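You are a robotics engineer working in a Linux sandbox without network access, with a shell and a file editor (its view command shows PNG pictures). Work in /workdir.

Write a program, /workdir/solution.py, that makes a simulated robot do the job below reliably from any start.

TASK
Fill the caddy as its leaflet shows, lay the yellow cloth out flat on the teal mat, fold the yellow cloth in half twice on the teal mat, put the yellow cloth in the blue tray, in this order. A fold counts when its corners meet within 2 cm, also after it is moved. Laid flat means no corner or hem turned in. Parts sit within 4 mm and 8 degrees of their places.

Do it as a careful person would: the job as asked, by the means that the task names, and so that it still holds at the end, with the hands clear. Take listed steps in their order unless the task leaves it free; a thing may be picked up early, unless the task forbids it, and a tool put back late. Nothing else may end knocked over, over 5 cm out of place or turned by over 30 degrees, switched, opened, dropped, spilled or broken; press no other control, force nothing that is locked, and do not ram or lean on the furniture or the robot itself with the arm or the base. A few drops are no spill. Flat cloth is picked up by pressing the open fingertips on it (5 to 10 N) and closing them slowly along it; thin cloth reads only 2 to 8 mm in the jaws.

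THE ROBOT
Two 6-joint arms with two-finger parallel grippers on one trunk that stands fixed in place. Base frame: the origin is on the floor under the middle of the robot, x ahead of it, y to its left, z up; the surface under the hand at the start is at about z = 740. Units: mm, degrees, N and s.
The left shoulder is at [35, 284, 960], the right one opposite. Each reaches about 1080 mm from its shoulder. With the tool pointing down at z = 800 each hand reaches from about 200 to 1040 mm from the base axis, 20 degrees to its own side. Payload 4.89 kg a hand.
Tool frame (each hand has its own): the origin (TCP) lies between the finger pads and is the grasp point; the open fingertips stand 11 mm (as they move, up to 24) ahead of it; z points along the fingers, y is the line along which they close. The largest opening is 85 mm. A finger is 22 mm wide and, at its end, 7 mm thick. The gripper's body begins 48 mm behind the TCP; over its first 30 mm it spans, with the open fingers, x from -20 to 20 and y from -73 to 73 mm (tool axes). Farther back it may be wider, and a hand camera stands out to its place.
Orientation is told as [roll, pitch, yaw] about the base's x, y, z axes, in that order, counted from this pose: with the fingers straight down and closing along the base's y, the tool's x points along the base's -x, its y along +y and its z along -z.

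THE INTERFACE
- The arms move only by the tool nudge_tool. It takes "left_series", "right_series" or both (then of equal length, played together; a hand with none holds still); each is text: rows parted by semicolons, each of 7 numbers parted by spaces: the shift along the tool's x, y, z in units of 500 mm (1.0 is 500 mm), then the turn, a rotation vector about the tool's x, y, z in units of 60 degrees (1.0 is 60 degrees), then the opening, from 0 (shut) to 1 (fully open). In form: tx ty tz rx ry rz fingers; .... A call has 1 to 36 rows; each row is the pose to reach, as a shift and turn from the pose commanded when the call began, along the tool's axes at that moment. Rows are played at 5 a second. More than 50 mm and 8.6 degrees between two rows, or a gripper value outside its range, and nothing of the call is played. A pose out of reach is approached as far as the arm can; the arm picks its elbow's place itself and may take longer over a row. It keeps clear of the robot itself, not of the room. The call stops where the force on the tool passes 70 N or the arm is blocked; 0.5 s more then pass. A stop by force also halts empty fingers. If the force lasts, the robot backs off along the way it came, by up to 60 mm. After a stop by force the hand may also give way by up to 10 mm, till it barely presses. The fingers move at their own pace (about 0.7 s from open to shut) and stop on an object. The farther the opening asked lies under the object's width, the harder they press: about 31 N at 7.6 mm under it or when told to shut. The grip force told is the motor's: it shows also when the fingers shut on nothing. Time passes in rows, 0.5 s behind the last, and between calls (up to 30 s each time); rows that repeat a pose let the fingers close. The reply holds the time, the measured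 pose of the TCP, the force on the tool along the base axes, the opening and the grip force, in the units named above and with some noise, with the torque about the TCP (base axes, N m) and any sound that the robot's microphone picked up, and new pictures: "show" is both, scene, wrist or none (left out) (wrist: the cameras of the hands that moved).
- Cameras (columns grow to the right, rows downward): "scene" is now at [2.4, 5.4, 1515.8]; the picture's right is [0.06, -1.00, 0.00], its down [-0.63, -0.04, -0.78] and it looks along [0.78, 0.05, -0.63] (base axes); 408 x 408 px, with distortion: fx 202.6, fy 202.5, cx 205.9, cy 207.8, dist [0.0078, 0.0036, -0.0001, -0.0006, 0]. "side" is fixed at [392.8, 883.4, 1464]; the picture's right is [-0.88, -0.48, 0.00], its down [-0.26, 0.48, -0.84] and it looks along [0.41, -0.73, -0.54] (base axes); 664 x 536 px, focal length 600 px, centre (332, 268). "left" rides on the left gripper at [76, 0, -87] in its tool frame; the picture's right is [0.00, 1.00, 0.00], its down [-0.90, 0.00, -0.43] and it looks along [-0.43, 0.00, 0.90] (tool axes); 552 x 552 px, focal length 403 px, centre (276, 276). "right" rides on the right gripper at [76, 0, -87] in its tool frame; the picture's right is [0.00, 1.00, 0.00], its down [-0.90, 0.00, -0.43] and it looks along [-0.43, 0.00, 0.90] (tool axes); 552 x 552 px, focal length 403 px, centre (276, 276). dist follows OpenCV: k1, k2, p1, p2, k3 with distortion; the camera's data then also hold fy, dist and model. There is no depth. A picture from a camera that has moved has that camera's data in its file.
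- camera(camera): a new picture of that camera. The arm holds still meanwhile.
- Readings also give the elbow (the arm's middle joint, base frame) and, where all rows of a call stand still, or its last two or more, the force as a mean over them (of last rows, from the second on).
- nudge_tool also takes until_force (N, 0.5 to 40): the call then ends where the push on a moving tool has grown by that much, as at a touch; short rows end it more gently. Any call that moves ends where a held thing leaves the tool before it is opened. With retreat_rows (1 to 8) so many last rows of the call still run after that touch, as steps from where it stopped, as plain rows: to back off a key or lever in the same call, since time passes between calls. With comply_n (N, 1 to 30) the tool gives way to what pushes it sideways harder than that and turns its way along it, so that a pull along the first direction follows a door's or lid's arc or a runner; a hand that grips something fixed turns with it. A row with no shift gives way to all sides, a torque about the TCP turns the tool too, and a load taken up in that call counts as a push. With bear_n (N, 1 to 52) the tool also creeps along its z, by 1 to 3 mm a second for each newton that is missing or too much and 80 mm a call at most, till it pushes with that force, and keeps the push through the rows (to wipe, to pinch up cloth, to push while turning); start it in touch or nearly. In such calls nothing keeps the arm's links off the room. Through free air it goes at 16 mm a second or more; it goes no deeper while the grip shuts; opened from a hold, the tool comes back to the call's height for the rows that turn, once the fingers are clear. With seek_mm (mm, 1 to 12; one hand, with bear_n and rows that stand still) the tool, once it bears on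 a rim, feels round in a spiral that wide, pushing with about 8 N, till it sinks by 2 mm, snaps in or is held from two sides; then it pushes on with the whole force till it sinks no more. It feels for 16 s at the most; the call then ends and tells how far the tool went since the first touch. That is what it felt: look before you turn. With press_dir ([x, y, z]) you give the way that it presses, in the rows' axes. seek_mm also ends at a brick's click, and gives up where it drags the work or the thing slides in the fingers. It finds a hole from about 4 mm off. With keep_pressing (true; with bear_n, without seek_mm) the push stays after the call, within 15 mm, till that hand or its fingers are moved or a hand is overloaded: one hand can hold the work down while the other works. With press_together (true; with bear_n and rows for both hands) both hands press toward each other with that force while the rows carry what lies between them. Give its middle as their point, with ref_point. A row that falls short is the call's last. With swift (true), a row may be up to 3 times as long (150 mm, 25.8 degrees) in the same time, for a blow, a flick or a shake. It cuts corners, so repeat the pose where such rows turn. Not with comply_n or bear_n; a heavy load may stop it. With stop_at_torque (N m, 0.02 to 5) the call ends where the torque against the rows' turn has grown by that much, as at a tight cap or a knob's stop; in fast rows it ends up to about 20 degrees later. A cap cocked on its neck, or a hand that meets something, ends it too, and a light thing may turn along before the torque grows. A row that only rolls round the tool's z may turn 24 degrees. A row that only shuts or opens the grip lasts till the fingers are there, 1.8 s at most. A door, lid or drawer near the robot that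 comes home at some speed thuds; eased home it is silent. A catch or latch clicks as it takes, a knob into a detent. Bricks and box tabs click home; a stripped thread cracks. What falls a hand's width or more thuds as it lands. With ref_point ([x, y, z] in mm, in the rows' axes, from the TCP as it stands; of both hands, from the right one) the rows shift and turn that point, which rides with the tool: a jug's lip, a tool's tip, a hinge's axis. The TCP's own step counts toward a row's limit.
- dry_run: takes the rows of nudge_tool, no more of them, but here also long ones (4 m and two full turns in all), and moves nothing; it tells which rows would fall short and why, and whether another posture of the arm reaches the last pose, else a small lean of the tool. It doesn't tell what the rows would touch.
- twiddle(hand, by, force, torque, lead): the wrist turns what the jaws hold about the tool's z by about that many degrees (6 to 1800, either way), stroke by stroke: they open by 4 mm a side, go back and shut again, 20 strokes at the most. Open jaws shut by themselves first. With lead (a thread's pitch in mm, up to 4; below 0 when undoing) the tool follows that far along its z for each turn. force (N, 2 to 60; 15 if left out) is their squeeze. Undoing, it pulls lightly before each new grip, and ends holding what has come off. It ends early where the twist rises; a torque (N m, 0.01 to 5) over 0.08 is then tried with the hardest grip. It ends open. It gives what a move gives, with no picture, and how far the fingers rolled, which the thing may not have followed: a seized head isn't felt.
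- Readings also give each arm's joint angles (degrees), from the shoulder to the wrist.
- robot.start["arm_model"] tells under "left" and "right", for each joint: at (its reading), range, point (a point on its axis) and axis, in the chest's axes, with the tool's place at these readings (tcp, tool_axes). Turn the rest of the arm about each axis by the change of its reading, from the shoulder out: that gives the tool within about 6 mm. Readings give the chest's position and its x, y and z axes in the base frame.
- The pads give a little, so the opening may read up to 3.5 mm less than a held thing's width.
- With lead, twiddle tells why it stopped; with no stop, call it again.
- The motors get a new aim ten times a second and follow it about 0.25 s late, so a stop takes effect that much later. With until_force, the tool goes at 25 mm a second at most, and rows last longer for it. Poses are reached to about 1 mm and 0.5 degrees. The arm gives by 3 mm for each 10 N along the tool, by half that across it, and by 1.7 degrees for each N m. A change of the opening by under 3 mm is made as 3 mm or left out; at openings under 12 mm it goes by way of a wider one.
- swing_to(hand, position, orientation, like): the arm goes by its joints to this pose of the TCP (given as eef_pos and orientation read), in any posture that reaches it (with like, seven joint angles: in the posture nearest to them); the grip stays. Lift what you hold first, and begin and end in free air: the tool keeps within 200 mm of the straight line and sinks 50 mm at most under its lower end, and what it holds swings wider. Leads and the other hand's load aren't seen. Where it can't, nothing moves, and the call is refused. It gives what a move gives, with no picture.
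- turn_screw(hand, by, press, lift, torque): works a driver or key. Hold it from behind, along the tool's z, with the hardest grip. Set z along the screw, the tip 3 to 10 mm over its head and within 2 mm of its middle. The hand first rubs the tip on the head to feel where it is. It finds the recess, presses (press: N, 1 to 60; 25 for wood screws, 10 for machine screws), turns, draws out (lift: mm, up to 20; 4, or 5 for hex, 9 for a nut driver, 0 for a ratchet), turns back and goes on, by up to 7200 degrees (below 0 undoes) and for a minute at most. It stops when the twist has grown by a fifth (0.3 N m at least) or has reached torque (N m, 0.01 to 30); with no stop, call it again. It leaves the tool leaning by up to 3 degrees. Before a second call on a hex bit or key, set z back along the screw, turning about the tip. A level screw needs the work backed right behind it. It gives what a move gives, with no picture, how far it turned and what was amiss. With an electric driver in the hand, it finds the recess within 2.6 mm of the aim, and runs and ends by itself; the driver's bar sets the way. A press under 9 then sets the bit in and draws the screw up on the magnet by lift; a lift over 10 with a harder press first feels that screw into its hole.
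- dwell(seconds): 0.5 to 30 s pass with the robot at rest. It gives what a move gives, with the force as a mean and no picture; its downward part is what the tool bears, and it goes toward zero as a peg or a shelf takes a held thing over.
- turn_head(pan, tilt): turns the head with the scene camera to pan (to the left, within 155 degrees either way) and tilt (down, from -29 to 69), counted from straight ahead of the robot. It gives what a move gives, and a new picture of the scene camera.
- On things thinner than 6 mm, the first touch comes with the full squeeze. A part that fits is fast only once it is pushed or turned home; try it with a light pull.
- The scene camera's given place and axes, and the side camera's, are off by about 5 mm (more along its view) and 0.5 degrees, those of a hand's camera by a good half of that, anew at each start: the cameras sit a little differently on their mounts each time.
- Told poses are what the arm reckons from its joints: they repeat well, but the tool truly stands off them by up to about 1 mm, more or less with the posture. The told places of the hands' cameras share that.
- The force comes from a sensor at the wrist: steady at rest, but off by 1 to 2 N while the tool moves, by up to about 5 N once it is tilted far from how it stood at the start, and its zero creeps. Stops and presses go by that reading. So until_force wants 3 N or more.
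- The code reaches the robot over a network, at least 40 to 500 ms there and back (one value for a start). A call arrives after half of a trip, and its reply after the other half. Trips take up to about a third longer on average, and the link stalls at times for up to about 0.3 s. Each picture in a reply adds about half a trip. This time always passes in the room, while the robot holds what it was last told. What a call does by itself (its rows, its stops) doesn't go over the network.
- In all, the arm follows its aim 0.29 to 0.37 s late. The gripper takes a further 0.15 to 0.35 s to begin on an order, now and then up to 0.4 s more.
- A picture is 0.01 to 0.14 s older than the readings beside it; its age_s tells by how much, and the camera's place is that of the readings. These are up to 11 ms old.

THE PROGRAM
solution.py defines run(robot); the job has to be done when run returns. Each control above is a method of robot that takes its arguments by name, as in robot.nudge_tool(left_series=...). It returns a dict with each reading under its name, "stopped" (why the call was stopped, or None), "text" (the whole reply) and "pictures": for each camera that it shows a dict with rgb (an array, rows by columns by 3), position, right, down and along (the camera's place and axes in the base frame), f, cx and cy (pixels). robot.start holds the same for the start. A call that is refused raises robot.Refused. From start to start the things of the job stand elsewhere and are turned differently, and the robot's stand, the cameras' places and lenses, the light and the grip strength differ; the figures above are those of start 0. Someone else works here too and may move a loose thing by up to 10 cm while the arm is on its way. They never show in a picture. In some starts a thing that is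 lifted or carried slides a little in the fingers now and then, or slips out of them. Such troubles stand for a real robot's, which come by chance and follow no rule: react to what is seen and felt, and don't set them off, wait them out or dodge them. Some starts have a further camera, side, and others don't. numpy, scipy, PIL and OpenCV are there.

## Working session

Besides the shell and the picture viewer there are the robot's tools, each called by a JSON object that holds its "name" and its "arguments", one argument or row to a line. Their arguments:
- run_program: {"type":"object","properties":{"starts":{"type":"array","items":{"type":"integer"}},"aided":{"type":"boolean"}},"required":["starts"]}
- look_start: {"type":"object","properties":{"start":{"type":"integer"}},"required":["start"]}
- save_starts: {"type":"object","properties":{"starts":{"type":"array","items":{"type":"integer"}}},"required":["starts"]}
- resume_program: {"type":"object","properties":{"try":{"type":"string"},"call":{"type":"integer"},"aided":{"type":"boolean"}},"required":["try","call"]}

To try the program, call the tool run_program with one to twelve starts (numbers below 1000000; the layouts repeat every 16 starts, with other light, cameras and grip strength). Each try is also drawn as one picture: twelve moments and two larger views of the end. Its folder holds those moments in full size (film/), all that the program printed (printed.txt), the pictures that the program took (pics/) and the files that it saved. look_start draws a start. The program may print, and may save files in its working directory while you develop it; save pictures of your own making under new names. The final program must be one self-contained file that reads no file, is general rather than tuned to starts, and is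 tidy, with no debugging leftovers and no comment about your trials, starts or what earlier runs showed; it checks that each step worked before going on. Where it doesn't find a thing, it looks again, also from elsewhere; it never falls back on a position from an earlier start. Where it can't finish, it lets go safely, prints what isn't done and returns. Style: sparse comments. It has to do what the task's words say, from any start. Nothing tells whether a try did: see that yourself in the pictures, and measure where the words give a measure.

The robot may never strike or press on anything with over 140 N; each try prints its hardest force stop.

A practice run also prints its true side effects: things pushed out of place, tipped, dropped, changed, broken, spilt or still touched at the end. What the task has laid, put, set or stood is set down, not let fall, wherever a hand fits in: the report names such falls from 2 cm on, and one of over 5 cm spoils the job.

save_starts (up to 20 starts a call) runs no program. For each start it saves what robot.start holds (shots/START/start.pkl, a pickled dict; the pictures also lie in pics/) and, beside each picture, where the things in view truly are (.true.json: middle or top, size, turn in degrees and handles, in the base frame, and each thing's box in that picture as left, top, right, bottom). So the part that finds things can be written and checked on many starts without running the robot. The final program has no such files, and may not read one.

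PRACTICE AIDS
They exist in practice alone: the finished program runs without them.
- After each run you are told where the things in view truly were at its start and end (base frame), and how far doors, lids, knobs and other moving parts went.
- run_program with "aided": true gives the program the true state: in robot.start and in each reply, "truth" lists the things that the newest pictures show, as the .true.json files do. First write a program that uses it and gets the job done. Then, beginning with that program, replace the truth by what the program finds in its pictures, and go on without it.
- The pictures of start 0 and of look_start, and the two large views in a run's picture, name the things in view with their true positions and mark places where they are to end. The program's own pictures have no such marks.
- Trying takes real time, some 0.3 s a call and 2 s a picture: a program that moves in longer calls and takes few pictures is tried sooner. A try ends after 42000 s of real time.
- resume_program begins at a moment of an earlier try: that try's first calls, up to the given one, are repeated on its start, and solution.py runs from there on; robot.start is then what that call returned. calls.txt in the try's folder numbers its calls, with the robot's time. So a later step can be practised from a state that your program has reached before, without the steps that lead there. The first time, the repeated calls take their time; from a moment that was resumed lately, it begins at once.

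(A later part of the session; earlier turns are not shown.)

```bash
cd /workdir && ls && ls src dev && wc -l src/*.py && cat src/a_base.py src/b_view.py
```

```text
__pycache__
dev
out
pics
runs
shots
solution.py
src
start0
dev:
build.sh
f_common.py
f_data.py
f_fill.py
f_prim.py
f_x.py
f_y.py
hovers.py
lg.sh
meas.py
meas2.py
meas3.py
odd.py
reach.py
sh.py
show.py
t_det.py
t_held.py
t_held2.py
t_held3.py
t_held4.py
t_held5.py
tab.py
util.py

src:
a_base.py
b_view.py
c_rig.py
d_bench.py
e_caddy.py
f_outline.py
g_pinch.py
  120 src/a_base.py
  309 src/b_view.py
  115 src/c_rig.py
  210 src/d_bench.py
  374 src/e_caddy.py
   97 src/f_outline.py
  106 src/g_pinch.py
 1331 total
"""Fills the pouring caddy, then spreads the yellow cloth, folds it twice and lays it in the tray."""
import functools
import itertools

import cv2
import numpy as np
from scipy import ndimage
from scipy.optimize import least_squares
from scipy.spatial.transform import Rotation

UP = np.array([0.0, 0.0, 1.0])
TOOL_DOWN = np.diag([-1.0, 1.0, -1.0])
HANDS = ("left", "right")


class Trouble(Exception):
    """A step that cannot be finished."""


# ---------------------------------------------------------------- geometry

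def norm(v):
    return float(np.linalg.norm(v))


def unit(v):
    return np.asarray(v, float) / max(norm(v), 1e-9)


def wrap(angle, period=360.0):
    return (angle + period / 2) % period - period / 2


def heading(v):
    return float(np.degrees(np.arctan2(v[1], v[0])))


def toward(angle):
    return np.array([np.cos(np.radians(angle)), np.sin(np.radians(angle))])


def at(xy, z):
    return np.array([xy[0], xy[1], z], float)


def turn(axis, angle):
    return Rotation.from_rotvec(unit(axis) * np.radians(angle)).as_matrix()


def spin(angle):
    c, s = toward(angle)
    return np.array([[c, -s, 0.0], [s, c, 0.0], [0.0, 0.0, 1.0]])


def pose_of(position, yaw=0.0, lean=0.0, bank=0.0):
    """A tool pose. A positive lean points the fingers along yaw, away from the hand's camera."""
    return np.array([*position, yaw, lean, bank], float)


def axes_of(pose):
    return Rotation.from_euler("xyz", [pose[5], -pose[4], pose[3]], degrees=True).as_matrix() @ TOOL_DOWN


def pose_with(position, axes):
    bank, pitch, yaw = Rotation.from_matrix(axes @ TOOL_DOWN).as_euler("xyz", degrees=True)
    return pose_of(position, yaw, -pitch, bank)


def shifted(pose, shift):
    return np.r_[pose[:3] + np.asarray(shift, float), pose[3:]]


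def at_height(pose, z):
    return np.r_[pose[:2], z, pose[3:]]


def stand(xy, z, yaw=0.0):
    """Where a thing is: the middle of its foot, its yaw, and its tilt about the base's x and y."""
    return np.array([xy[0], xy[1], z, yaw, 0.0, 0.0], float)


def tilt_of(where):
    return Rotation.from_rotvec([where[4], where[5], 0.0], degrees=True).as_matrix()


def placed(points, where):
    return np.asarray(points, float) @ (tilt_of(where) @ spin(where[3])).T + where[:3]


def own_axes(points, where):
    return (np.asarray(points, float)[..., :2] - where[:2]) @ spin(where[3])[:2, :2]


def circle(radius, z, n=36, centre=(0.0, 0.0)):
    a = np.arange(n) * 2 * np.pi / n
    return np.c_[centre[0] + radius * np.cos(a), centre[1] + radius * np.sin(a), np.full(n, float(z))]


def oblong(length, width, z, n=48, power=4.0, centre=(0.0, 0.0)):
    a = (np.arange(n) + 0.5) * 2 * np.pi / n
    c, s = np.cos(a) * length ** 0.7, np.sin(a) * width ** 0.7
    k = (np.abs(2 * c / length) ** power + np.abs(2 * s / width) ** power) ** (-1 / power)
    return np.c_[centre[0] + c * k, centre[1] + s * k, np.full(n, float(z))]


def rectangle(length, width, z, n=1, margin=0.0):
    corners = np.array([[1, 1], [-1, 1], [-1, -1], [1, -1], [1, 1]]) * [length / 2, width / 2]
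    shares = np.linspace(margin, 1 - margin, n, endpoint=margin > 0)[:, None]
    xy = np.vstack([a + shares * (b - a) for a, b in zip(corners, corners[1:])])
    return np.c_[xy, np.full(len(xy), float(z))]


def disc(inner, outer, z):
    return np.vstack([circle(r, z, int(2 * r) + 4) for r in np.linspace(inner, outer, int((outer - inner) / 3) + 2)])


def sheet_of(length, width, z, n=14):
    x, y = np.meshgrid(np.linspace(-0.5, 0.5, n) * length, np.linspace(-0.5, 0.5, n) * width)
    return np.c_[x.ravel(), y.ravel(), np.full(n * n, float(z))]


# ---------------------------------------------------------------- the gripper's shape

WIDE = 85.0
CAMERA = np.array([76.0, 0.0, -87.0])
CAMERA_TILT = 25.5
CAMERA_AXES = turn([0, 1, 0], -CAMERA_TILT) @ spin(90.0)


def tip_ahead(gap):
    """How far the fingertips stand ahead of the TCP."""
    return 24.4 - 57 * (1 - np.sqrt(1 - ((gap / 2 - 5) / 58.5) ** 2))


def gripper_blocks(gap):
    """Corner points, in tool axes, of the convex pieces of the fingers and the body."""
    tip, face = tip_ahead(gap), gap / 2
    pad = [(11, face, tip), (11, face + 7, tip), (11, face, tip - 38), (11, face + 14, tip - 38)]
    link = [(14, face - 1, tip - 39), (14, face + 16, tip - 30), (19, face + 27, tip - 56),
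            (19, 0.45 * face + 54, -80), (19, 5, -90)]
    body = [(20, -2, -50), (20, 30, -50), (34, -2, -84), (20, 36, -84)]
    return [np.array([(x * sx, y * sy, z) for x, y, z in piece for sx in (-1, 1)], float)
            for piece in (pad, link, body) for sy in (-1, 1)]


# ---------------------------------------------------------------- pictures

HUES = {"teal": (178, 18, 0.35), "blue": (215, 16, 0.4), "purple": (296, 22, 0.4),
        "pink": (344, 18, 0.22), "wood": (31, 13, 0.38)}


def ramp(value, low, high):
    return np.clip((value - low) / (high - low), 0.0, 1.0)


def white_gains(picture):
    """Gains that turn the table top a neutral light grey."""
    pixels = np.asarray(picture["rgb"], float).reshape(-1, 3)
    plain = pixels[(np.ptp(pixels, axis=1) < 0.2 * pixels.max(1)) & (pixels.max(1) > 125)]
    return 200.0 / np.median(plain, 0) if len(plain) > 500 else np.ones(3)


class View:
    """A picture with its camera. mount corrects the told place: a turn in degrees, then a shift."""

    def __init__(self, picture, gains=(1, 1, 1), mount=None, gap=None):
        self.rgb = np.asarray(picture["rgb"], np.float32) * np.asarray(gains, np.float32)
        u, _, v = np.linalg.svd(np.column_stack([picture[k] for k in ("right", "down", "along")]))
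        self.told_axes, self.told_place = u @ v, np.array(picture["position"], float)
        self.focal = np.array([picture["f"], picture.get("fy", picture["f"])])
        self.centre = np.array([picture["cx"], picture["cy"]]) - 0.5
        self.remount(np.zeros(6) if mount is None else mount)
        self.smooth = cv2.GaussianBlur(self.rgb, (0, 0), 0.8)
        self.clear = np.ones(self.rgb.shape[:2], np.float32)
        self.maps = {}
        if gap is not None:
            for block in gripper_blocks(gap):
                pixels = self.project((block - CAMERA) @ CAMERA_AXES @ self.told_axes.T + self.told_place)
                cv2.fillConvexPoly(self.clear, cv2.convexHull(pixels.astype(np.int32)), 0)
            self.clear = cv2.erode(self.clear, np.ones((25, 25) if mount is None else (9, 9)))

    def remount(self, mount):
        self.place = self.told_place + self.told_axes @ mount[3:]
        self.axes = self.told_axes @ Rotation.from_rotvec(mount[:3], degrees=True).as_matrix()

    def project(self, points):
        local = (np.asarray(points, float) - self.place) @ self.axes
        return local[..., :2] / np.maximum(local[..., 2:], 1.0) * self.focal + self.centre

    def rays(self, pixels):
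        flat = (np.asarray(pixels, float) - self.centre) / self.focal
        return np.concatenate([flat, np.ones_like(flat[..., :1])], -1) @ self.axes.T

    def on_plane(self, pixels, z):
        rays = self.rays(pixels)
        return self.place + rays * (z - self.place[2]) / np.minimum(rays[..., 2:], -1e-3)

    def sample(self, image, pixels):
        grid = np.clip(np.asarray(pixels, np.float32), -1e4, 1e4)
        if grid.ndim == 2:
            return self.sample(image, grid[None])[0]
        return cv2.remap(image, grid, None, cv2.INTER_LINEAR)

    def colour(self, name):
        """How much each pixel is of this colour, from 0 to 1."""
        if not self.maps:
            hue, saturation, value = cv2.split(cv2.cvtColor(self.smooth / 255, cv2.COLOR_RGB2HSV))
            for key, (middle, width, least) in HUES.items():
                self.maps[key] = (ramp(np.abs(wrap(hue - middle)), width + 4, width - 4)
                                  * ramp(saturation, least - 0.06, least + 0.06) * ramp(value, 0.1, 0.18))
            red, green, blue = cv2.split(self.smooth)
            self.maps["yellow"] = (ramp((np.minimum(red, green) - blue) / (red + green + blue + 30), 0.07, 0.13)
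                                   * ramp(green / (red + 1), 0.66, 0.72))
            plain = ramp(saturation, 0.26, 0.18)
            self.maps["white"] = plain * ramp(value, 0.52, 0.64)
            self.maps["pale"] = ramp(saturation, 0.34, 0.22) * ramp(value, 0.2, 0.3)
            self.maps["grey"] = plain * ramp(value, 0.6, 0.5)
            self.maps["shade"] = self.maps["pale"] * ramp(value, 0.72, 0.55)
            self.maps["black"] = ramp(value, 0.36, 0.27) * ramp(saturation, 0.6, 0.4)
            slope = np.hypot(*np.gradient(cv2.GaussianBlur(self.smooth[..., :2].mean(2), (0, 0), 0.8)))
            self.maps["edge"] = ramp(cv2.dilate(slope, np.ones((3, 3))), 1.5, 6.0)
        return self.maps[name]

    def shows(self, name, points):
        """The mean of a colour over those of the points that are in sight, and their share."""
        pixels = self.project(points)
        seen = self.sample(self.clear, pixels) > 0.9
        return float(self.sample(self.colour(name), pixels)[seen].mean()) if seen.any() else 0.0, seen.mean()


# ---------------------------------------------------------------- fitting known shapes

X, Y, Z, YAW, TILT_X, TILT_Y = np.eye(6)


def outline(points, change, foot=None):
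    """An edge, anticlockwise from above, with the colour change to its outer side and the foot of its wall."""
    along = np.roll(points, -1, 0) - np.roll(points, 1, 0)
    along /= np.linalg.norm(along, axis=1, keepdims=True)
    return np.hstack([points, points if foot is None else foot, along, np.tile(unit(change), (len(points), 1))])


def facing(edge, angle, within):
    """The stretch of an edge that lies toward this angle from the thing's middle."""
    return edge[np.abs(wrap(np.degrees(np.arctan2(edge[:, 1], edge[:, 0])) - angle)) <= within]


class Shape:
    """A thing's looks: patches (colour, weight, points at one height) to find it by, outlines to measure it by."""

    def __init__(self, patches, outlines, period=None, cell=2.0):
        self.patches, self.cell = patches, cell
        self.top, self.foot, self.along, self.change = np.hsplit(np.vstack(outlines), 4)
        self.yaws = np.arange(0.0, period, 5.0) if period else [0.0]
        self.free = [X, Y, YAW] if period else [X, Y]

    def candidates(self, views, centre, span, allowed=None, count=3):
        """The places where the patches match best, each with a score of up to 1."""
        cell = self.cell
        margin = int(max(np.linalg.norm(p[:, :2], axis=1).max() for _, _, p in self.patches) / cell) + 2
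        steps = np.arange(-int(span / cell) - margin, int(span / cell) + margin + 1) * cell
        ground = np.stack(np.meshgrid(centre[0] + steps, centre[1] + steps), -1)
        layers = []
        for name, weight, points in self.patches:
            places = np.dstack([ground, np.full(ground.shape[:2], centre[2] + points[0, 2])])
            pixels = [view.project(places) for view in views]
            total = sum(v.sample(v.colour(name) * v.clear, p) for v, p in zip(views, pixels))
            seen = sum(v.sample(v.clear, p) for v, p in zip(views, pixels))
            layers.append((weight * (total + 0.003) / (seen + 0.01)).astype(np.float32))
        ground = ground[margin:-margin, margin:-margin]
        best, best_yaw = np.full(ground.shape[:2], -9.0), np.zeros(ground.shape[:2])
        for yaw in self.yaws:
            score = 0.0
            for layer, (_, _, points) in zip(layers, self.patches):
                kernel = np.zeros((2 * margin + 1,) * 2, np.float32)
                spots = np.rint((points @ spin(yaw).T)[:, :2] / cell).astype(int) + margin
                np.add.at(kernel, (spots[:, 1], spots[:, 0]), 1 / len(spots))
                score = score + cv2.matchTemplate(layer, kernel, cv2.TM_CCORR)
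            best_yaw[score > best] = yaw
            best = np.maximum(best, score)
        if allowed is not None:
            best[~allowed(ground)] = -9.0
        for _ in range(count):
            k = np.unravel_index(np.argmax(best), best.shape)
            yield stand(ground[k], centre[2], best_yaw[k]), best[k] / sum(w for _, w, _ in self.patches if w > 0)
            best[np.linalg.norm(ground - ground[k], axis=2) < 6 * cell] = -9.0

    def measure(self, view, where, reach):
        """Finds each outline point's edge in the picture, at most reach pixels from where it is expected."""
        top = view.project(placed(self.top, where))
        along = view.project(placed(self.top + self.along, where)) - top
        normals = along[:, ::-1] * [-1, 1] / np.maximum(np.linalg.norm(along, axis=1, keepdims=True), 1e-6)
        wall_seen = ((view.project(placed(self.foot, where)) - top) * normals).sum(1) > 0
        points = np.where(wall_seen[:, None], self.foot, self.top)
        pixels = view.project(placed(points, where))
        steps = np.arange(-reach - 1, reach + 1.1, 0.5)
        lines = pixels[:, None] + steps[:, None] * normals[:, None]
        colours = view.sample(view.smooth, lines)
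        rise = colours[:, 2:] - colours[:, :-2]
        slope = np.where(self.change.any(1)[:, None], np.einsum("nkc,nc->nk", rise, self.change),
                         np.linalg.norm(rise, axis=2))
        peaks = (slope[:, 1:-1] >= slope[:, :-2]) & (slope[:, 1:-1] > slope[:, 2:])
        k = np.argmax(slope[:, 1:-1] * peaks * (1 - 0.5 * (steps[2:-2] / reach) ** 2), 1) + 1
        n = np.arange(len(k))
        before, peak, after = slope[n, k - 1], slope[n, k], slope[n, k + 1]
        offset = steps[k + 1] + 0.25 * np.clip((before - after) / np.minimum(before - 2 * peak + after, -1e-6), -1, 1)
        seen = view.sample(view.clear, lines).min(1) > 0.9
        weights = seen * peaks[n, k - 1] * ramp(peak, 3.0, 25.0)
        return points, pixels + offset[:, None] * normals, normals, weights, seen, offset

    @staticmethod
    def errors(view, where, measured):
        points, spots, normals, weights = measured[:4]
        return ((view.project(placed(points, where)) - spots) * normals).sum(1) * np.sqrt(weights)

    def support(self, view, where):
        """The share of the outline in sight that lies on a clear edge, and the share that is in sight."""
        weights, seen, offset = self.measure(view, where, 3)[3:]
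        return float(((np.abs(offset) < 1.5) & (weights > 0.1)).sum() / max(seen.sum(), 1)), float(seen.mean())

    def fit(self, views, where, free=None, reaches=(9, 5, 3, 2), firm=0.03):
        """Moves the shape along the free directions onto its edges; firm holds it to where it was."""
        free = np.array(self.free if free is None else free)
        step = np.zeros(len(free))
        for reach in reaches:
            measured = [self.measure(view, where + step @ free, reach) for view in views]

            def errors(x):
                e = np.concatenate([self.errors(v, where + x @ free, m) for v, m in zip(views, measured)]) * 4 / reach
                return np.r_[np.sign(e) * np.sqrt(np.log1p(e * e)) * reach / 4, firm * x]

            step = least_squares(errors, step, ftol=1e-4).x
        return where + step @ free

    def calibrate(self, views, where, height_doubt):
        """How a hand's camera sits on its mount, from several views of this thing; also where the thing is."""
        doubt = np.array([0.4, 0.4, 0.4, 3.0, 3.0, 3.0, height_doubt])
        measured = [self.measure(v, self.fit([v], where, [X, Y, Z, YAW], (14, 9, 5, 3)), 3) for v in views]

        def errors(x):
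            for view in views:
                view.remount(x[:6])
            own = [self.errors(view, stand(x[6:8], x[8], x[9]), m) for view, m in zip(views, measured)]
            return np.concatenate(own + [2.0 * np.r_[x[:6], x[8] - where[2]] / doubt])

        x = least_squares(errors, np.r_[np.zeros(6), where[:4]], loss="soft_l1", f_scale=1.5).x
        errors(x)
        return x[:6], stand(x[6:8], x[8], x[9])


# ---------------------------------------------------------------- the things of the job

DARKER, LIGHTER, ANY = (-1, -1, -1), (1, 1, 1), (0, 0, 0)
MAT_SIDE, MAT_HEIGHT, TRAY_SIDE, TRAY_FLOOR, TRAY_RIM, CADDY_FLOOR = 380.0, 2.0, 220.0, 4.0, 22.0, 12.0
SIDES = {"pink": -1, "white": 1}
RINGS = {"pot": (86.0, -47.0, 20.5, 24.9, 21.0), "cup": (78.0, 42.0, 23.3, 27.7, 24.0), "rod": (24.0, 50.0, 4.9, 9.3, 44.0)}
MOULD_SEAT = (0.0, -47.0)


def ring_points(colour):
    return np.vstack([circle((inner + outer) / 2, 22, 30, (SIDES[colour] * x, y))
                      for x, y, inner, outer, _ in (RINGS["pot"], RINGS["cup"])])


def well(x):
    a = np.arange(30) * 2 * np.pi / 30
    return np.c_[x + 13.0 * np.cos(a) * (1 + 0.19 * np.sin(a)), 16.0 * np.sin(a) - 0.5, np.full(30, 16.0)]


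def pot_shape(colour):
    return Shape([(colour, 1.0, disc(0, 13, 41)), ("black", 1.0, disc(17, 19, 41)), ("black", -1.0, disc(0, 13, 41))],
                 [outline(circle(15.1, 41, 48), DARKER)])


def cup_shape(colour):
    inside = [("pink", 2.0, disc(0, 25, 62)), ("pink", -0.5, disc(32, 35, 62))] if colour == "pink" else [
        ("pale", 1.0, disc(0, 25, 62)), ("shade", 0.5, disc(0, 22, 62)), ("black", -1.0, disc(10, 25, 62)),
        ("shade", -0.3, disc(32, 35, 62))]
    return Shape(inside + [("edge", 1.0, circle(27, 62, 60)), ("edge", -0.4, circle(20, 62, 40))],
                 [outline(circle(27.8, 62, 64), ANY, circle(22.0, 0.5, 64)),
                  outline(circle(26.2, 62, 64), LIGHTER)])


MAT = Shape([("teal", 1.0, sheet_of(360, 360, 0)), ("teal", 1.0, rectangle(366, 366, 0, 30)),
             ("teal", -1.0, rectangle(396, 396, 0, 30))],
            [outline(rectangle(MAT_SIDE, MAT_SIDE, MAT_HEIGHT, 40, 0.02), (1, 0.3, 0.3))], period=90, cell=5.0)
TRAY = Shape([("blue", 1.0, sheet_of(200, 200, TRAY_RIM)), ("blue", 1.0, rectangle(208, 208, TRAY_RIM, 20)),
              ("blue", -1.0, rectangle(244, 244, TRAY_RIM, 20))],
             [outline(rectangle(TRAY_SIDE, TRAY_SIDE, TRAY_RIM - 1, 20, 0.1), (1, 0.3, -0.8),
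                      rectangle(TRAY_SIDE - 2, TRAY_SIDE - 2, 1, 20, 0.1))], period=90, cell=4.0)
CADDY = Shape([("grey", 1.0, rectangle(218, 158, CADDY_FLOOR, 20)), ("grey", 1.0, sheet_of(200, 20, CADDY_FLOOR)),
               ("grey", -1.0, rectangle(250, 190, CADDY_FLOOR, 20)), ("pink", 1.0, ring_points("pink")),
               ("white", 0.5, ring_points("white")), ("purple", 1.0, oblong(109, 53, 14, centre=MOULD_SEAT))],
              [outline(circle(r, z, 36 if r > 10 else 16, (side * x, y)), change) for side in (-1, 1)
               for x, y, inner, outer, z in RINGS.values() for r, change in ((inner, LIGHTER), (outer, DARKER))],
              period=360, cell=2.5)
BLOCK = Shape([("wood", 1.0, sheet_of(92, 42, 35)), ("wood", -0.7, rectangle(116, 66, 35, 14))],
              [outline(rectangle(100, 50, 35, 20, 0.06), (0, 0.5, 1), rectangle(100, 50, 0, 20, 0.06))], period=180)
MOULD = Shape([("purple", 1.0, sheet_of(90, 36, 16)), ("purple", -0.7, oblong(116, 61, 16))],
              [outline(oblong(100.5, 45.2, 16, 72), (-1, 1, -0.2), oblong(102, 47, 1, 72))], period=180)
WELLS = Shape([], [outline(well(x), (1, 0, 1)) for x in (-31, 0, 31)])



def held_shape(kind, gap):
    """A part as the hand's camera sees it from the part's -x side."""
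    if kind == "mould":
        rim = outline(oblong(101.7, 45.2, 15, 240), ANY, oblong(103.4, 47, 0, 240))
        edges = [outline(well(x) - 0.5 * UP, (1, 0, 1)) for x in (-31, 0, 31)] + [facing(rim, a, 12) for a in (0, 180)]
    elif kind == "pot":
        edges = [outline(circle(15.1, 41, 40), DARKER), facing(outline(circle(21, 29.5, 60), LIGHTER), 180, 60),
                 facing(outline(circle(20, 0, 90), DARKER), 180, 50)]
    elif kind == "cup":
        squeezed = np.array([1.0, 1.0, 1.0]) + (55 - gap) * np.array([0.002, -0.012, 0.0])
        edges = [facing(outline(circle(26.3, 62, 90) * squeezed, LIGHTER), 180, 36),
                 facing(outline(circle(21.7, 0, 120) * squeezed, DARKER), 180, 44)]
    else:
        side = np.outer(np.arange(0, 30, 3), UP)
        edges = [facing(outline(circle(4.3, 0, 48), DARKER), 180, 50),
                 outline(side[::-1] + (0, 4.5, 0), DARKER)[1:-1], outline(side - (0, 4.5, 0), DARKER)[1:-1]]
    return Shape([], edges)


def ring_shape(kind):
    """The side of a ring that a part above it leaves in sight."""
    _, _, inner, outer, top = RINGS[kind]
    within, top = (180 if kind == "rod" else 70), top - CADDY_FLOOR
    return Shape([], [facing(outline(circle(inner, top, 72), LIGHTER), 180, within),
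                      facing(outline(circle(outer, top, 72), DARKER), 180, within)])
```

```bash
cd /workdir && cat src/c_rig.py src/d_bench.py
```

```text
# ---------------------------------------------------------------- arms

class Arm:
    """Closed-form reach of one arm, from the model that the robot gives."""

    def __init__(self, start, hand):
        model = start["arm_model"][hand]
        p = np.array(model["point"], float)
        across = np.array(model["axis"][1], float)
        self.base = p[0] + start["chest position"]
        self.length = sum(norm(v - across * (v @ across)) for v in (p[3] - p[1], p[4] - p[3]))
        self.offset = float((p[5] - p[0]) @ across)
        self.wrist = abs(float((p[6] - p[5]) @ model["axis"][5]))
        self.tool = abs(float((model["tcp"] - p[5]) @ model["axis"][6]))

    def bearing(self, position):
        w = np.asarray(position[:2]) - self.base[:2]
        return heading(w) - np.degrees(np.arcsin(np.clip(self.offset / max(norm(w), 1.0), -1, 1)))

    def solve(self, pose):
        """The arm's spare length, and the wrist's roll, at this pose."""
        axes = axes_of(pose)
        centre = pose[:3] - self.tool * axes[:, 2]
        out = at(toward(self.bearing(centre)), 0.0)
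        across = np.cross(UP, out)
        link = unit(np.cross(axes[:, 2], across))
        joint = centre - self.base - self.wrist * link
        roll = np.degrees(np.arctan2(np.cross(link, axes[:, 0]) @ axes[:, 2], -link @ axes[:, 0]))
        return self.length - np.hypot(joint @ out, joint[2]), roll

    def reaches(self, *poses, spare=6.0):
        return all(left >= spare and abs(roll) <= 166 for left, roll in map(self.solve, poses))

    def unwound(self, pose):
        """The same pose, its yaw counted so that going straight to it stays in the wrist's range."""
        bearing = self.bearing(pose[:3] - self.tool * axes_of(pose)[:, 2])
        roll = self.solve(pose)[1]
        return np.r_[pose[:3], bearing + roll + wrap(pose[3] - bearing - roll), pose[4:]]


class Rig:
    """Moves the hands through poses given in the base frame."""

    def __init__(self, robot):
        self.robot = robot
        self.reply = robot.start
        self.arms = {hand: Arm(robot.start, hand) for hand in HANDS}
        self.gaps = {hand: min(WIDE, self.gap(hand)) for hand in HANDS}
        self.mounts = {}
        self.gains = {name: white_gains(picture) for name, picture in robot.start["pictures"].items()}

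    def pose(self, hand):
        roll, pitch, yaw = self.reply[hand + "_orientation"]
        return self.arms[hand].unwound(pose_of(self.reply[hand + "_eef_pos"], yaw, -pitch, roll))

    def gap(self, hand):
        return float(self.reply[hand + "_finger_gap"])

    def force(self, hand):
        return np.array(self.reply[hand + "_wrist_force"], float)

    def play(self, rows, **options):
        """Plays rows of (pose, gap) for one hand or both; returns why the robot stopped, if it did."""
        total, done = len(next(iter(rows.values()))), 0
        while done < total:
            origin = {hand: self.pose(hand) for hand in rows}
            count = min(36, total - done)
            while count > 1 and any(norm(r[done + count - 1][0][3:] - origin[h][3:]) > 165 for h, r in rows.items()):
                count -= 1
            series = {}
            for hand, own in rows.items():
                axes = axes_of(origin[hand])
                lines = []
                for pose, gap in own[done:done + count]:
                    shift = axes.T @ (pose[:3] - origin[hand][:3]) / 500
                    rotation = Rotation.from_matrix(axes.T @ axes_of(pose)).as_rotvec(degrees=True) / 60
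                    lines.append(" ".join(f"{v:.5f}" for v in (*shift, *rotation, np.clip(gap / WIDE, 0, 1))))
                    self.gaps[hand] = gap
                series[hand + "_series"] = ";".join(lines)
            self.reply = self.robot.nudge_tool(**series, **options)
            done += count
            if self.reply["stopped"]:
                return self.reply["stopped"]
            if done < total and any(norm(self.pose(h)[:3] - r[done - 1][0][:3]) > 8 for h, r in rows.items()):
                return "fell short"
        return None

    def move(self, paths, step=36.0, gaps=None, settle=1, **options):
        """Moves through the poses of each hand's path, leg by leg, the hands keeping time."""
        here = {hand: self.pose(hand) for hand in paths}
        rows = {hand: [] for hand in paths}
        gaps = {**self.gaps, **(gaps or {})}
        for leg in zip(*paths.values()):
            goal = {hand: self.arms[hand].unwound(pose) for hand, pose in zip(paths, leg)}
            n = int(max(max(norm(goal[h][:3] - here[h][:3]) / step,
                            np.abs(goal[h][3:] - here[h][3:]).sum() / 7.5) for h in paths)) + 1
            for hand in paths:
                rows[hand] += [(p, gaps[hand]) for p in np.linspace(here[hand], goal[hand], n + 1)[1:]]
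            here = goal
        return self.play({hand: r + r[-1:] * settle for hand, r in rows.items()}, **options)

    def go(self, hand, *poses, gap=None, **options):
        return self.move({hand: poses}, gaps=None if gap is None else {hand: gap}, **options)

    def grip(self, gaps, rows=3, **options):
        """Takes the fingers evenly to these openings while the hands stand still."""
        return self.play({hand: [(self.pose(hand), g) for g in np.r_[np.linspace(self.gaps[hand], gap, rows + 1)[1:], gap]]
                          for hand, gap in gaps.items()}, **options)

    def view(self, camera, picture=None):
        picture = picture or self.robot.camera(camera=camera)["pictures"][camera]
        gains = self.gains[camera] if camera in self.gains else white_gains(picture)
        return View(picture, gains, self.mounts.get(camera), self.gap(camera) if camera in HANDS else None)


# ---------------------------------------------------------------- the work bench

@functools.lru_cache(maxsize=None)
def hand_balls(gap):
    """Balls (x, y, z, radius) in tool axes that cover the hand and its camera."""
    points = np.vstack([(a + b) / 2 for block in gripper_blocks(gap)[:4]
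                        for a, b in itertools.combinations_with_replacement(block, 2)])
    points = np.unique(np.rint(points), axis=0)
    return np.vstack([np.c_[points, np.zeros(len(points))], [0, 0, -95, 45], [0, 0, -160, 48],
                      [*(CAMERA + [5, 0, -15]), 32], [45, 0, -115, 22], [-50, 0, -125, 30]])


def eye_pose(target, distance, yaw, lean, above=6.0):
    """The tool pose whose camera sees the target at this distance, some degrees above the picture's middle."""
    axes = axes_of(pose_of((0, 0, 0), yaw, lean))
    along = axes @ turn([0, 1, 0], above - CAMERA_TILT) @ UP
    return pose_of(target - distance * along - axes @ CAMERA, yaw, lean)


class Bench:
    """What is known of the table, and how to get about over it."""

    def __init__(self, robot):
        self.rig = Rig(robot)
        self.table = 740.0
        self.mat = self.caddy = self.block = self.tray = self.edge = None
        self.parts = [Part("mould", "purple")] + [Part(kind, colour) for kind in RINGS for colour in ("white", "pink")]
        self.holds = {}

    def on_mat(self, x, y, z=0.0):
        return placed([x, y, z], self.mat)

    def ground(self, xy):
        if self.caddy is not None and (np.abs(own_axes(xy, self.caddy)) < (115, 85)).all():
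            return self.table + CADDY_FLOOR
        return self.table + MAT_HEIGHT * (np.abs(own_axes(xy, self.mat)).max() < MAT_SIDE / 2 + 12)

    def columns(self, skip=None):
        """What stands in the way, as upright cylinders (x, y, top, radius)."""
        found = [np.c_[placed(part.columns[:, :3], part.where), part.columns[:, 3]]
                 for part in self.parts if part.where is not None and part is not skip]
        if self.caddy is not None:
            rings = np.array([(side * x, y, z, r) for x, y, _, r, z in RINGS.values() for side in (-1, 1)])
            found.append(np.c_[placed(rings[:, :3], self.caddy), rings[:, 3]])
            found.append(np.c_[placed(sheet_of(170, 110, CADDY_FLOOR + 4, 4), self.caddy), np.full(16, 38)])
        if self.block is not None:
            found.append(np.c_[placed([(x, 0, 35) for x in (-28, 0, 28)], self.block), np.full(3, 32)])
        if self.tray is not None:
            found.append(np.c_[placed(rectangle(212, 212, TRAY_RIM, 14), self.tray), np.full(56, 8)])
        return np.vstack(found + [[0, 0, 0, 0]])

    def clearance(self, poses, gap, skip=None, load=None):
        """The least room, at each pose, between the hand with its load and what stands on the table."""
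        balls = hand_balls(round(gap))
        if load is not None:
            balls = np.vstack([balls, np.c_[load, np.zeros(len(load))]])
        columns, room = self.columns(skip), []
        for pose in poses:
            points = balls[:, :3] @ axes_of(pose).T + pose[:3]
            near = columns[(np.linalg.norm(columns[:, :2] - pose[:2], axis=1) < 260) | (columns[:, 3] == 0)]
            beside = np.linalg.norm(points[:, None, :2] - near[:, :2], axis=2) - near[:, 3]
            free = np.maximum(beside, points[:, None, 2] - near[:, 2]).min(1)
            if self.mat is not None:
                # The leaflet leans back behind the mat.
                ahead, aside = (own_axes(points, self.mat) - (MAT_SIDE / 2 + 45, -110)).T
                free = np.minimum(free, np.maximum(0.9 * (0.45 * (points[:, 2] - self.table) - ahead), -aside))
            room.append((free - balls[:, 3]).min())
        return np.array(room)

    def drawn_in(self, hand, pose, by):
        return shifted(pose, at(-by * unit(pose[:2] - self.rig.arms[hand].base[:2]), 0))

    def route(self, hand, goal, gap, skip=None, load=None):
        """The lowest of a few simple ways to the goal that stays in reach and clear of things."""
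        arm = self.rig.arms[hand]
        start, goal = self.rig.pose(hand), arm.unwound(goal)
        need = min(14.0, self.clearance([start, goal], gap, skip, load).min() - 2)
        spare = min(4.0, arm.solve(start)[0] - 1)
        across = at(unit(spin(90)[:2, :2] @ (goal - start)[:2]), 0)
        lowest = min(start[2], goal[2])
        for z in [0.0, *np.arange(lowest + 20, max(lowest + 200, self.table + 300), 20)]:
            for inward, aside in ((0, 0), (60, 0), (0, 70), (0, -70), (130, 0), (220, 0)):
                ends = [at_height(p, max(p[2], z)) for p in (start, goal)]
                ends = [p if arm.reaches(p, spare=spare) else self.drawn_in(hand, p, 8 - arm.solve(p)[0]) for p in ends]
                vias = [shifted(self.drawn_in(hand, ends[0] + share * (ends[1] - ends[0]), inward), aside * across)
                        for share in (0.25, 0.75) if inward or aside]
                path = [start, ends[0], *vias, ends[1], goal]
                path = [b for a, b in zip(path, path[1:]) if norm(b - a) > 1e-6] or [goal]
                steps = [p for a, b in zip([start] + path, path) for p in np.linspace(a, b, int(norm(b - a) / 12) + 2)]
                if arm.reaches(*steps, spare=spare) and all(
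                        self.clearance([p], gap, skip, load)[0] >= need for p in steps):
                    return path
        raise Trouble(f"no free way for the {hand} hand")

    def travel(self, hand, goal, gap=None, **options):
        """Takes a hand to the goal. One that holds a part keeps its grip."""
        hold = self.holds.get(hand)
        gap = self.rig.gaps[hand] if gap is None or hold else gap
        path = self.route(hand, goal, max(gap, self.rig.gap(hand)), hold and hold.part, hold and hold.load())
        return self.rig.go(hand, *path, gap=gap, **options)

    def park(self, hand):
        """Takes a hand out of the other's way and out of the pictures."""
        arm = self.rig.arms[hand]
        side = np.sign(arm.base[1])
        y = side * np.clip(side * self.mat[1] + 420, 380, 620)
        goal = pose_of((540, y, self.table + 280), arm.bearing((540, y)))
        if norm(self.rig.pose(hand)[:3] - goal[:3]) > 30:
            self.travel(hand, goal, WIDE)

    def look(self, hand, xy, distance=330.0, roll=0.0, lean=0.0):
        """A picture of a place on the table, from as nearly this side and distance as the arm allows."""
        arm = self.rig.arms[hand]
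        target, yaw = at(xy, self.table + 15), arm.bearing(xy) + roll
        tilts = [lean + more * np.sign(np.cos(np.radians(roll))) for more in (0, 7, 14, 21)]
        poses = [eye_pose(target, distance, yaw, tilt) for tilt in tilts]
        poses = [at_height(pose, max(pose[2], self.table + 150 + 90 * (hand in self.holds))) for pose in poses]
        pose = next((p for p in poses if arm.reaches(p, spare=15)), poses[-1])
        while not arm.reaches(pose, spare=15) and norm(pose[:2] - arm.base[:2]) > 400:
            pose = self.drawn_in(hand, pose, 10)
        self.travel(hand, pose, WIDE, settle=2)
        return self.rig.view(hand)

    def spot(self, shape, views, xy, span, least, supported=0.55, allowed=None, z=None):
        """Where the pictures show this shape within span of xy, or None."""
        best = (0.0, None)
        for view in views:
            for where, score in shape.candidates([view], at(xy, self.table if z is None else z), span, allowed):
                if score >= least:
                    where = shape.fit([view], where, reaches=(12, 7, 4, 2))
                    support, seen = shape.support(view, where)
                    if support > supported and seen > 0.45 and score * support * seen > best[0]:
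                        best = (score * support * seen, where)
        return best[1]

    def search(self, name, finder, first, hands=HANDS):
        """Looks here and there over the table till the finder has its thing."""
        places = [(x, y) for y in (0, 220, 420, -220, -420, 620) for x in (-90, 90)]
        places = [self.on_mat(x, y)[:2] for x, y in places]
        for k, xy in enumerate([first, first] + sorted(places, key=lambda p: norm(p - first))):
            hand = max(hands, key=lambda h: 250 * (h == "left") - norm(xy - self.rig.arms[h].base[:2]))
            self.park(other(hand))
            found = finder(self.look(hand, xy, 340, roll=(0, 70, -40)[min(k, 2)]), xy)
            if found is not None:
                return found
        raise Trouble(f"the {name} is nowhere to be seen")

    def find_mat(self):
        rig = self.rig
        views = [rig.view(name, picture) for name, picture in rig.robot.start["pictures"].items() if name != "side"]
        for pan in (0, 30, -30, None):
            where, score = next(MAT.candidates(views, np.array([800.0, 0.0, self.table]), 600))
            if score > 0.5:
                self.mat = stand(where, self.table, wrap(where[3], 90))
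                return
            if pan is not None:
                views = [rig.view("scene", rig.robot.turn_head(pan=pan, tilt=42)["pictures"]["scene"])]
        raise Trouble("the teal mat is nowhere to be seen")

    def find_caddy(self, *hands):
        first = self.on_mat(50, 380)[:2] if self.caddy is None else self.caddy[:2]
        self.caddy = self.search("caddy", lambda view, xy: self.spot(CADDY, [view], xy, 200, 0.5, 0.4), first, hands or HANDS)

    def find_tray(self):
        first = self.on_mat(-90, -335)[:2] if self.tray is None else self.tray[:2]
        self.tray = self.search("blue tray", lambda view, xy: self.spot(TRAY, [view], xy, 200, 0.6), first, ["right"])

    def find_edge(self, views):
        """How far the table's near edge lies from the mat's middle."""
        steps = -MAT_SIDE / 2 - np.arange(6.0, 200.0)
        grid = np.stack(np.meshgrid(steps, np.arange(-180.0, 180.0, 6.0), [0.0]), -1)[:, :, 0]
        found = []
        for view in views:
            pixels = view.project(placed(grid, self.mat))
            pale, seen = view.sample(view.colour("white"), pixels) > 0.5, view.sample(view.clear, pixels) > 0.9
            for row, shown in zip(pale, seen):
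                k = np.argmin(row)
                if k > 5 and shown[:k + 8].all() and not row[k:k + 8].any() and own_axes(view.place, self.mat)[0] > steps[k] + 5:
                    found.append(steps[k] + 0.5)
        return float(np.median(found)) if len(found) >= 10 else None

    def survey(self):
        """Finds the fixtures and measures how the hands' cameras sit."""
        rig = self.rig
        self.find_mat()
        for _ in range(3):
            self.find_caddy()
            views = [self.look("left", self.caddy[:2], *how)
                     for how in ((225, 0, 0), (250, -75, -10), (270, -150, -20), (260, 110, -15))]
            mount, caddy = CADDY.calibrate(views, self.caddy, 1.0)
            if min(CADDY.support(view, caddy)[0] for view in views) > 0.8:
                break
        else:
            raise Trouble("the pictures of the caddy do not agree")
        rig.mounts["left"], self.caddy, self.table = mount, caddy, caddy[2]
        self.park("left")
        self.mat[2] = self.table
        views = [self.look("right", self.on_mat(x, y)[:2], *how) for x, y, *how in
                 ((-20, -20, 400, 0, 0), (-110, -110, 230, -100, -15), (-20, -40, 380, 150, -20), (-100, -110, 240, 60, -15))]
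        self.mat = MAT.fit(views[:1], self.mat, reaches=(30, 14, 7, 3))
        rig.mounts["right"], mat = MAT.calibrate(views, self.mat, 0.1)
        self.mat = stand(mat, self.table, mat[3])
        self.find_tray()
        return views


def other(hand):
    return HANDS[1 - HANDS.index(hand)]
```

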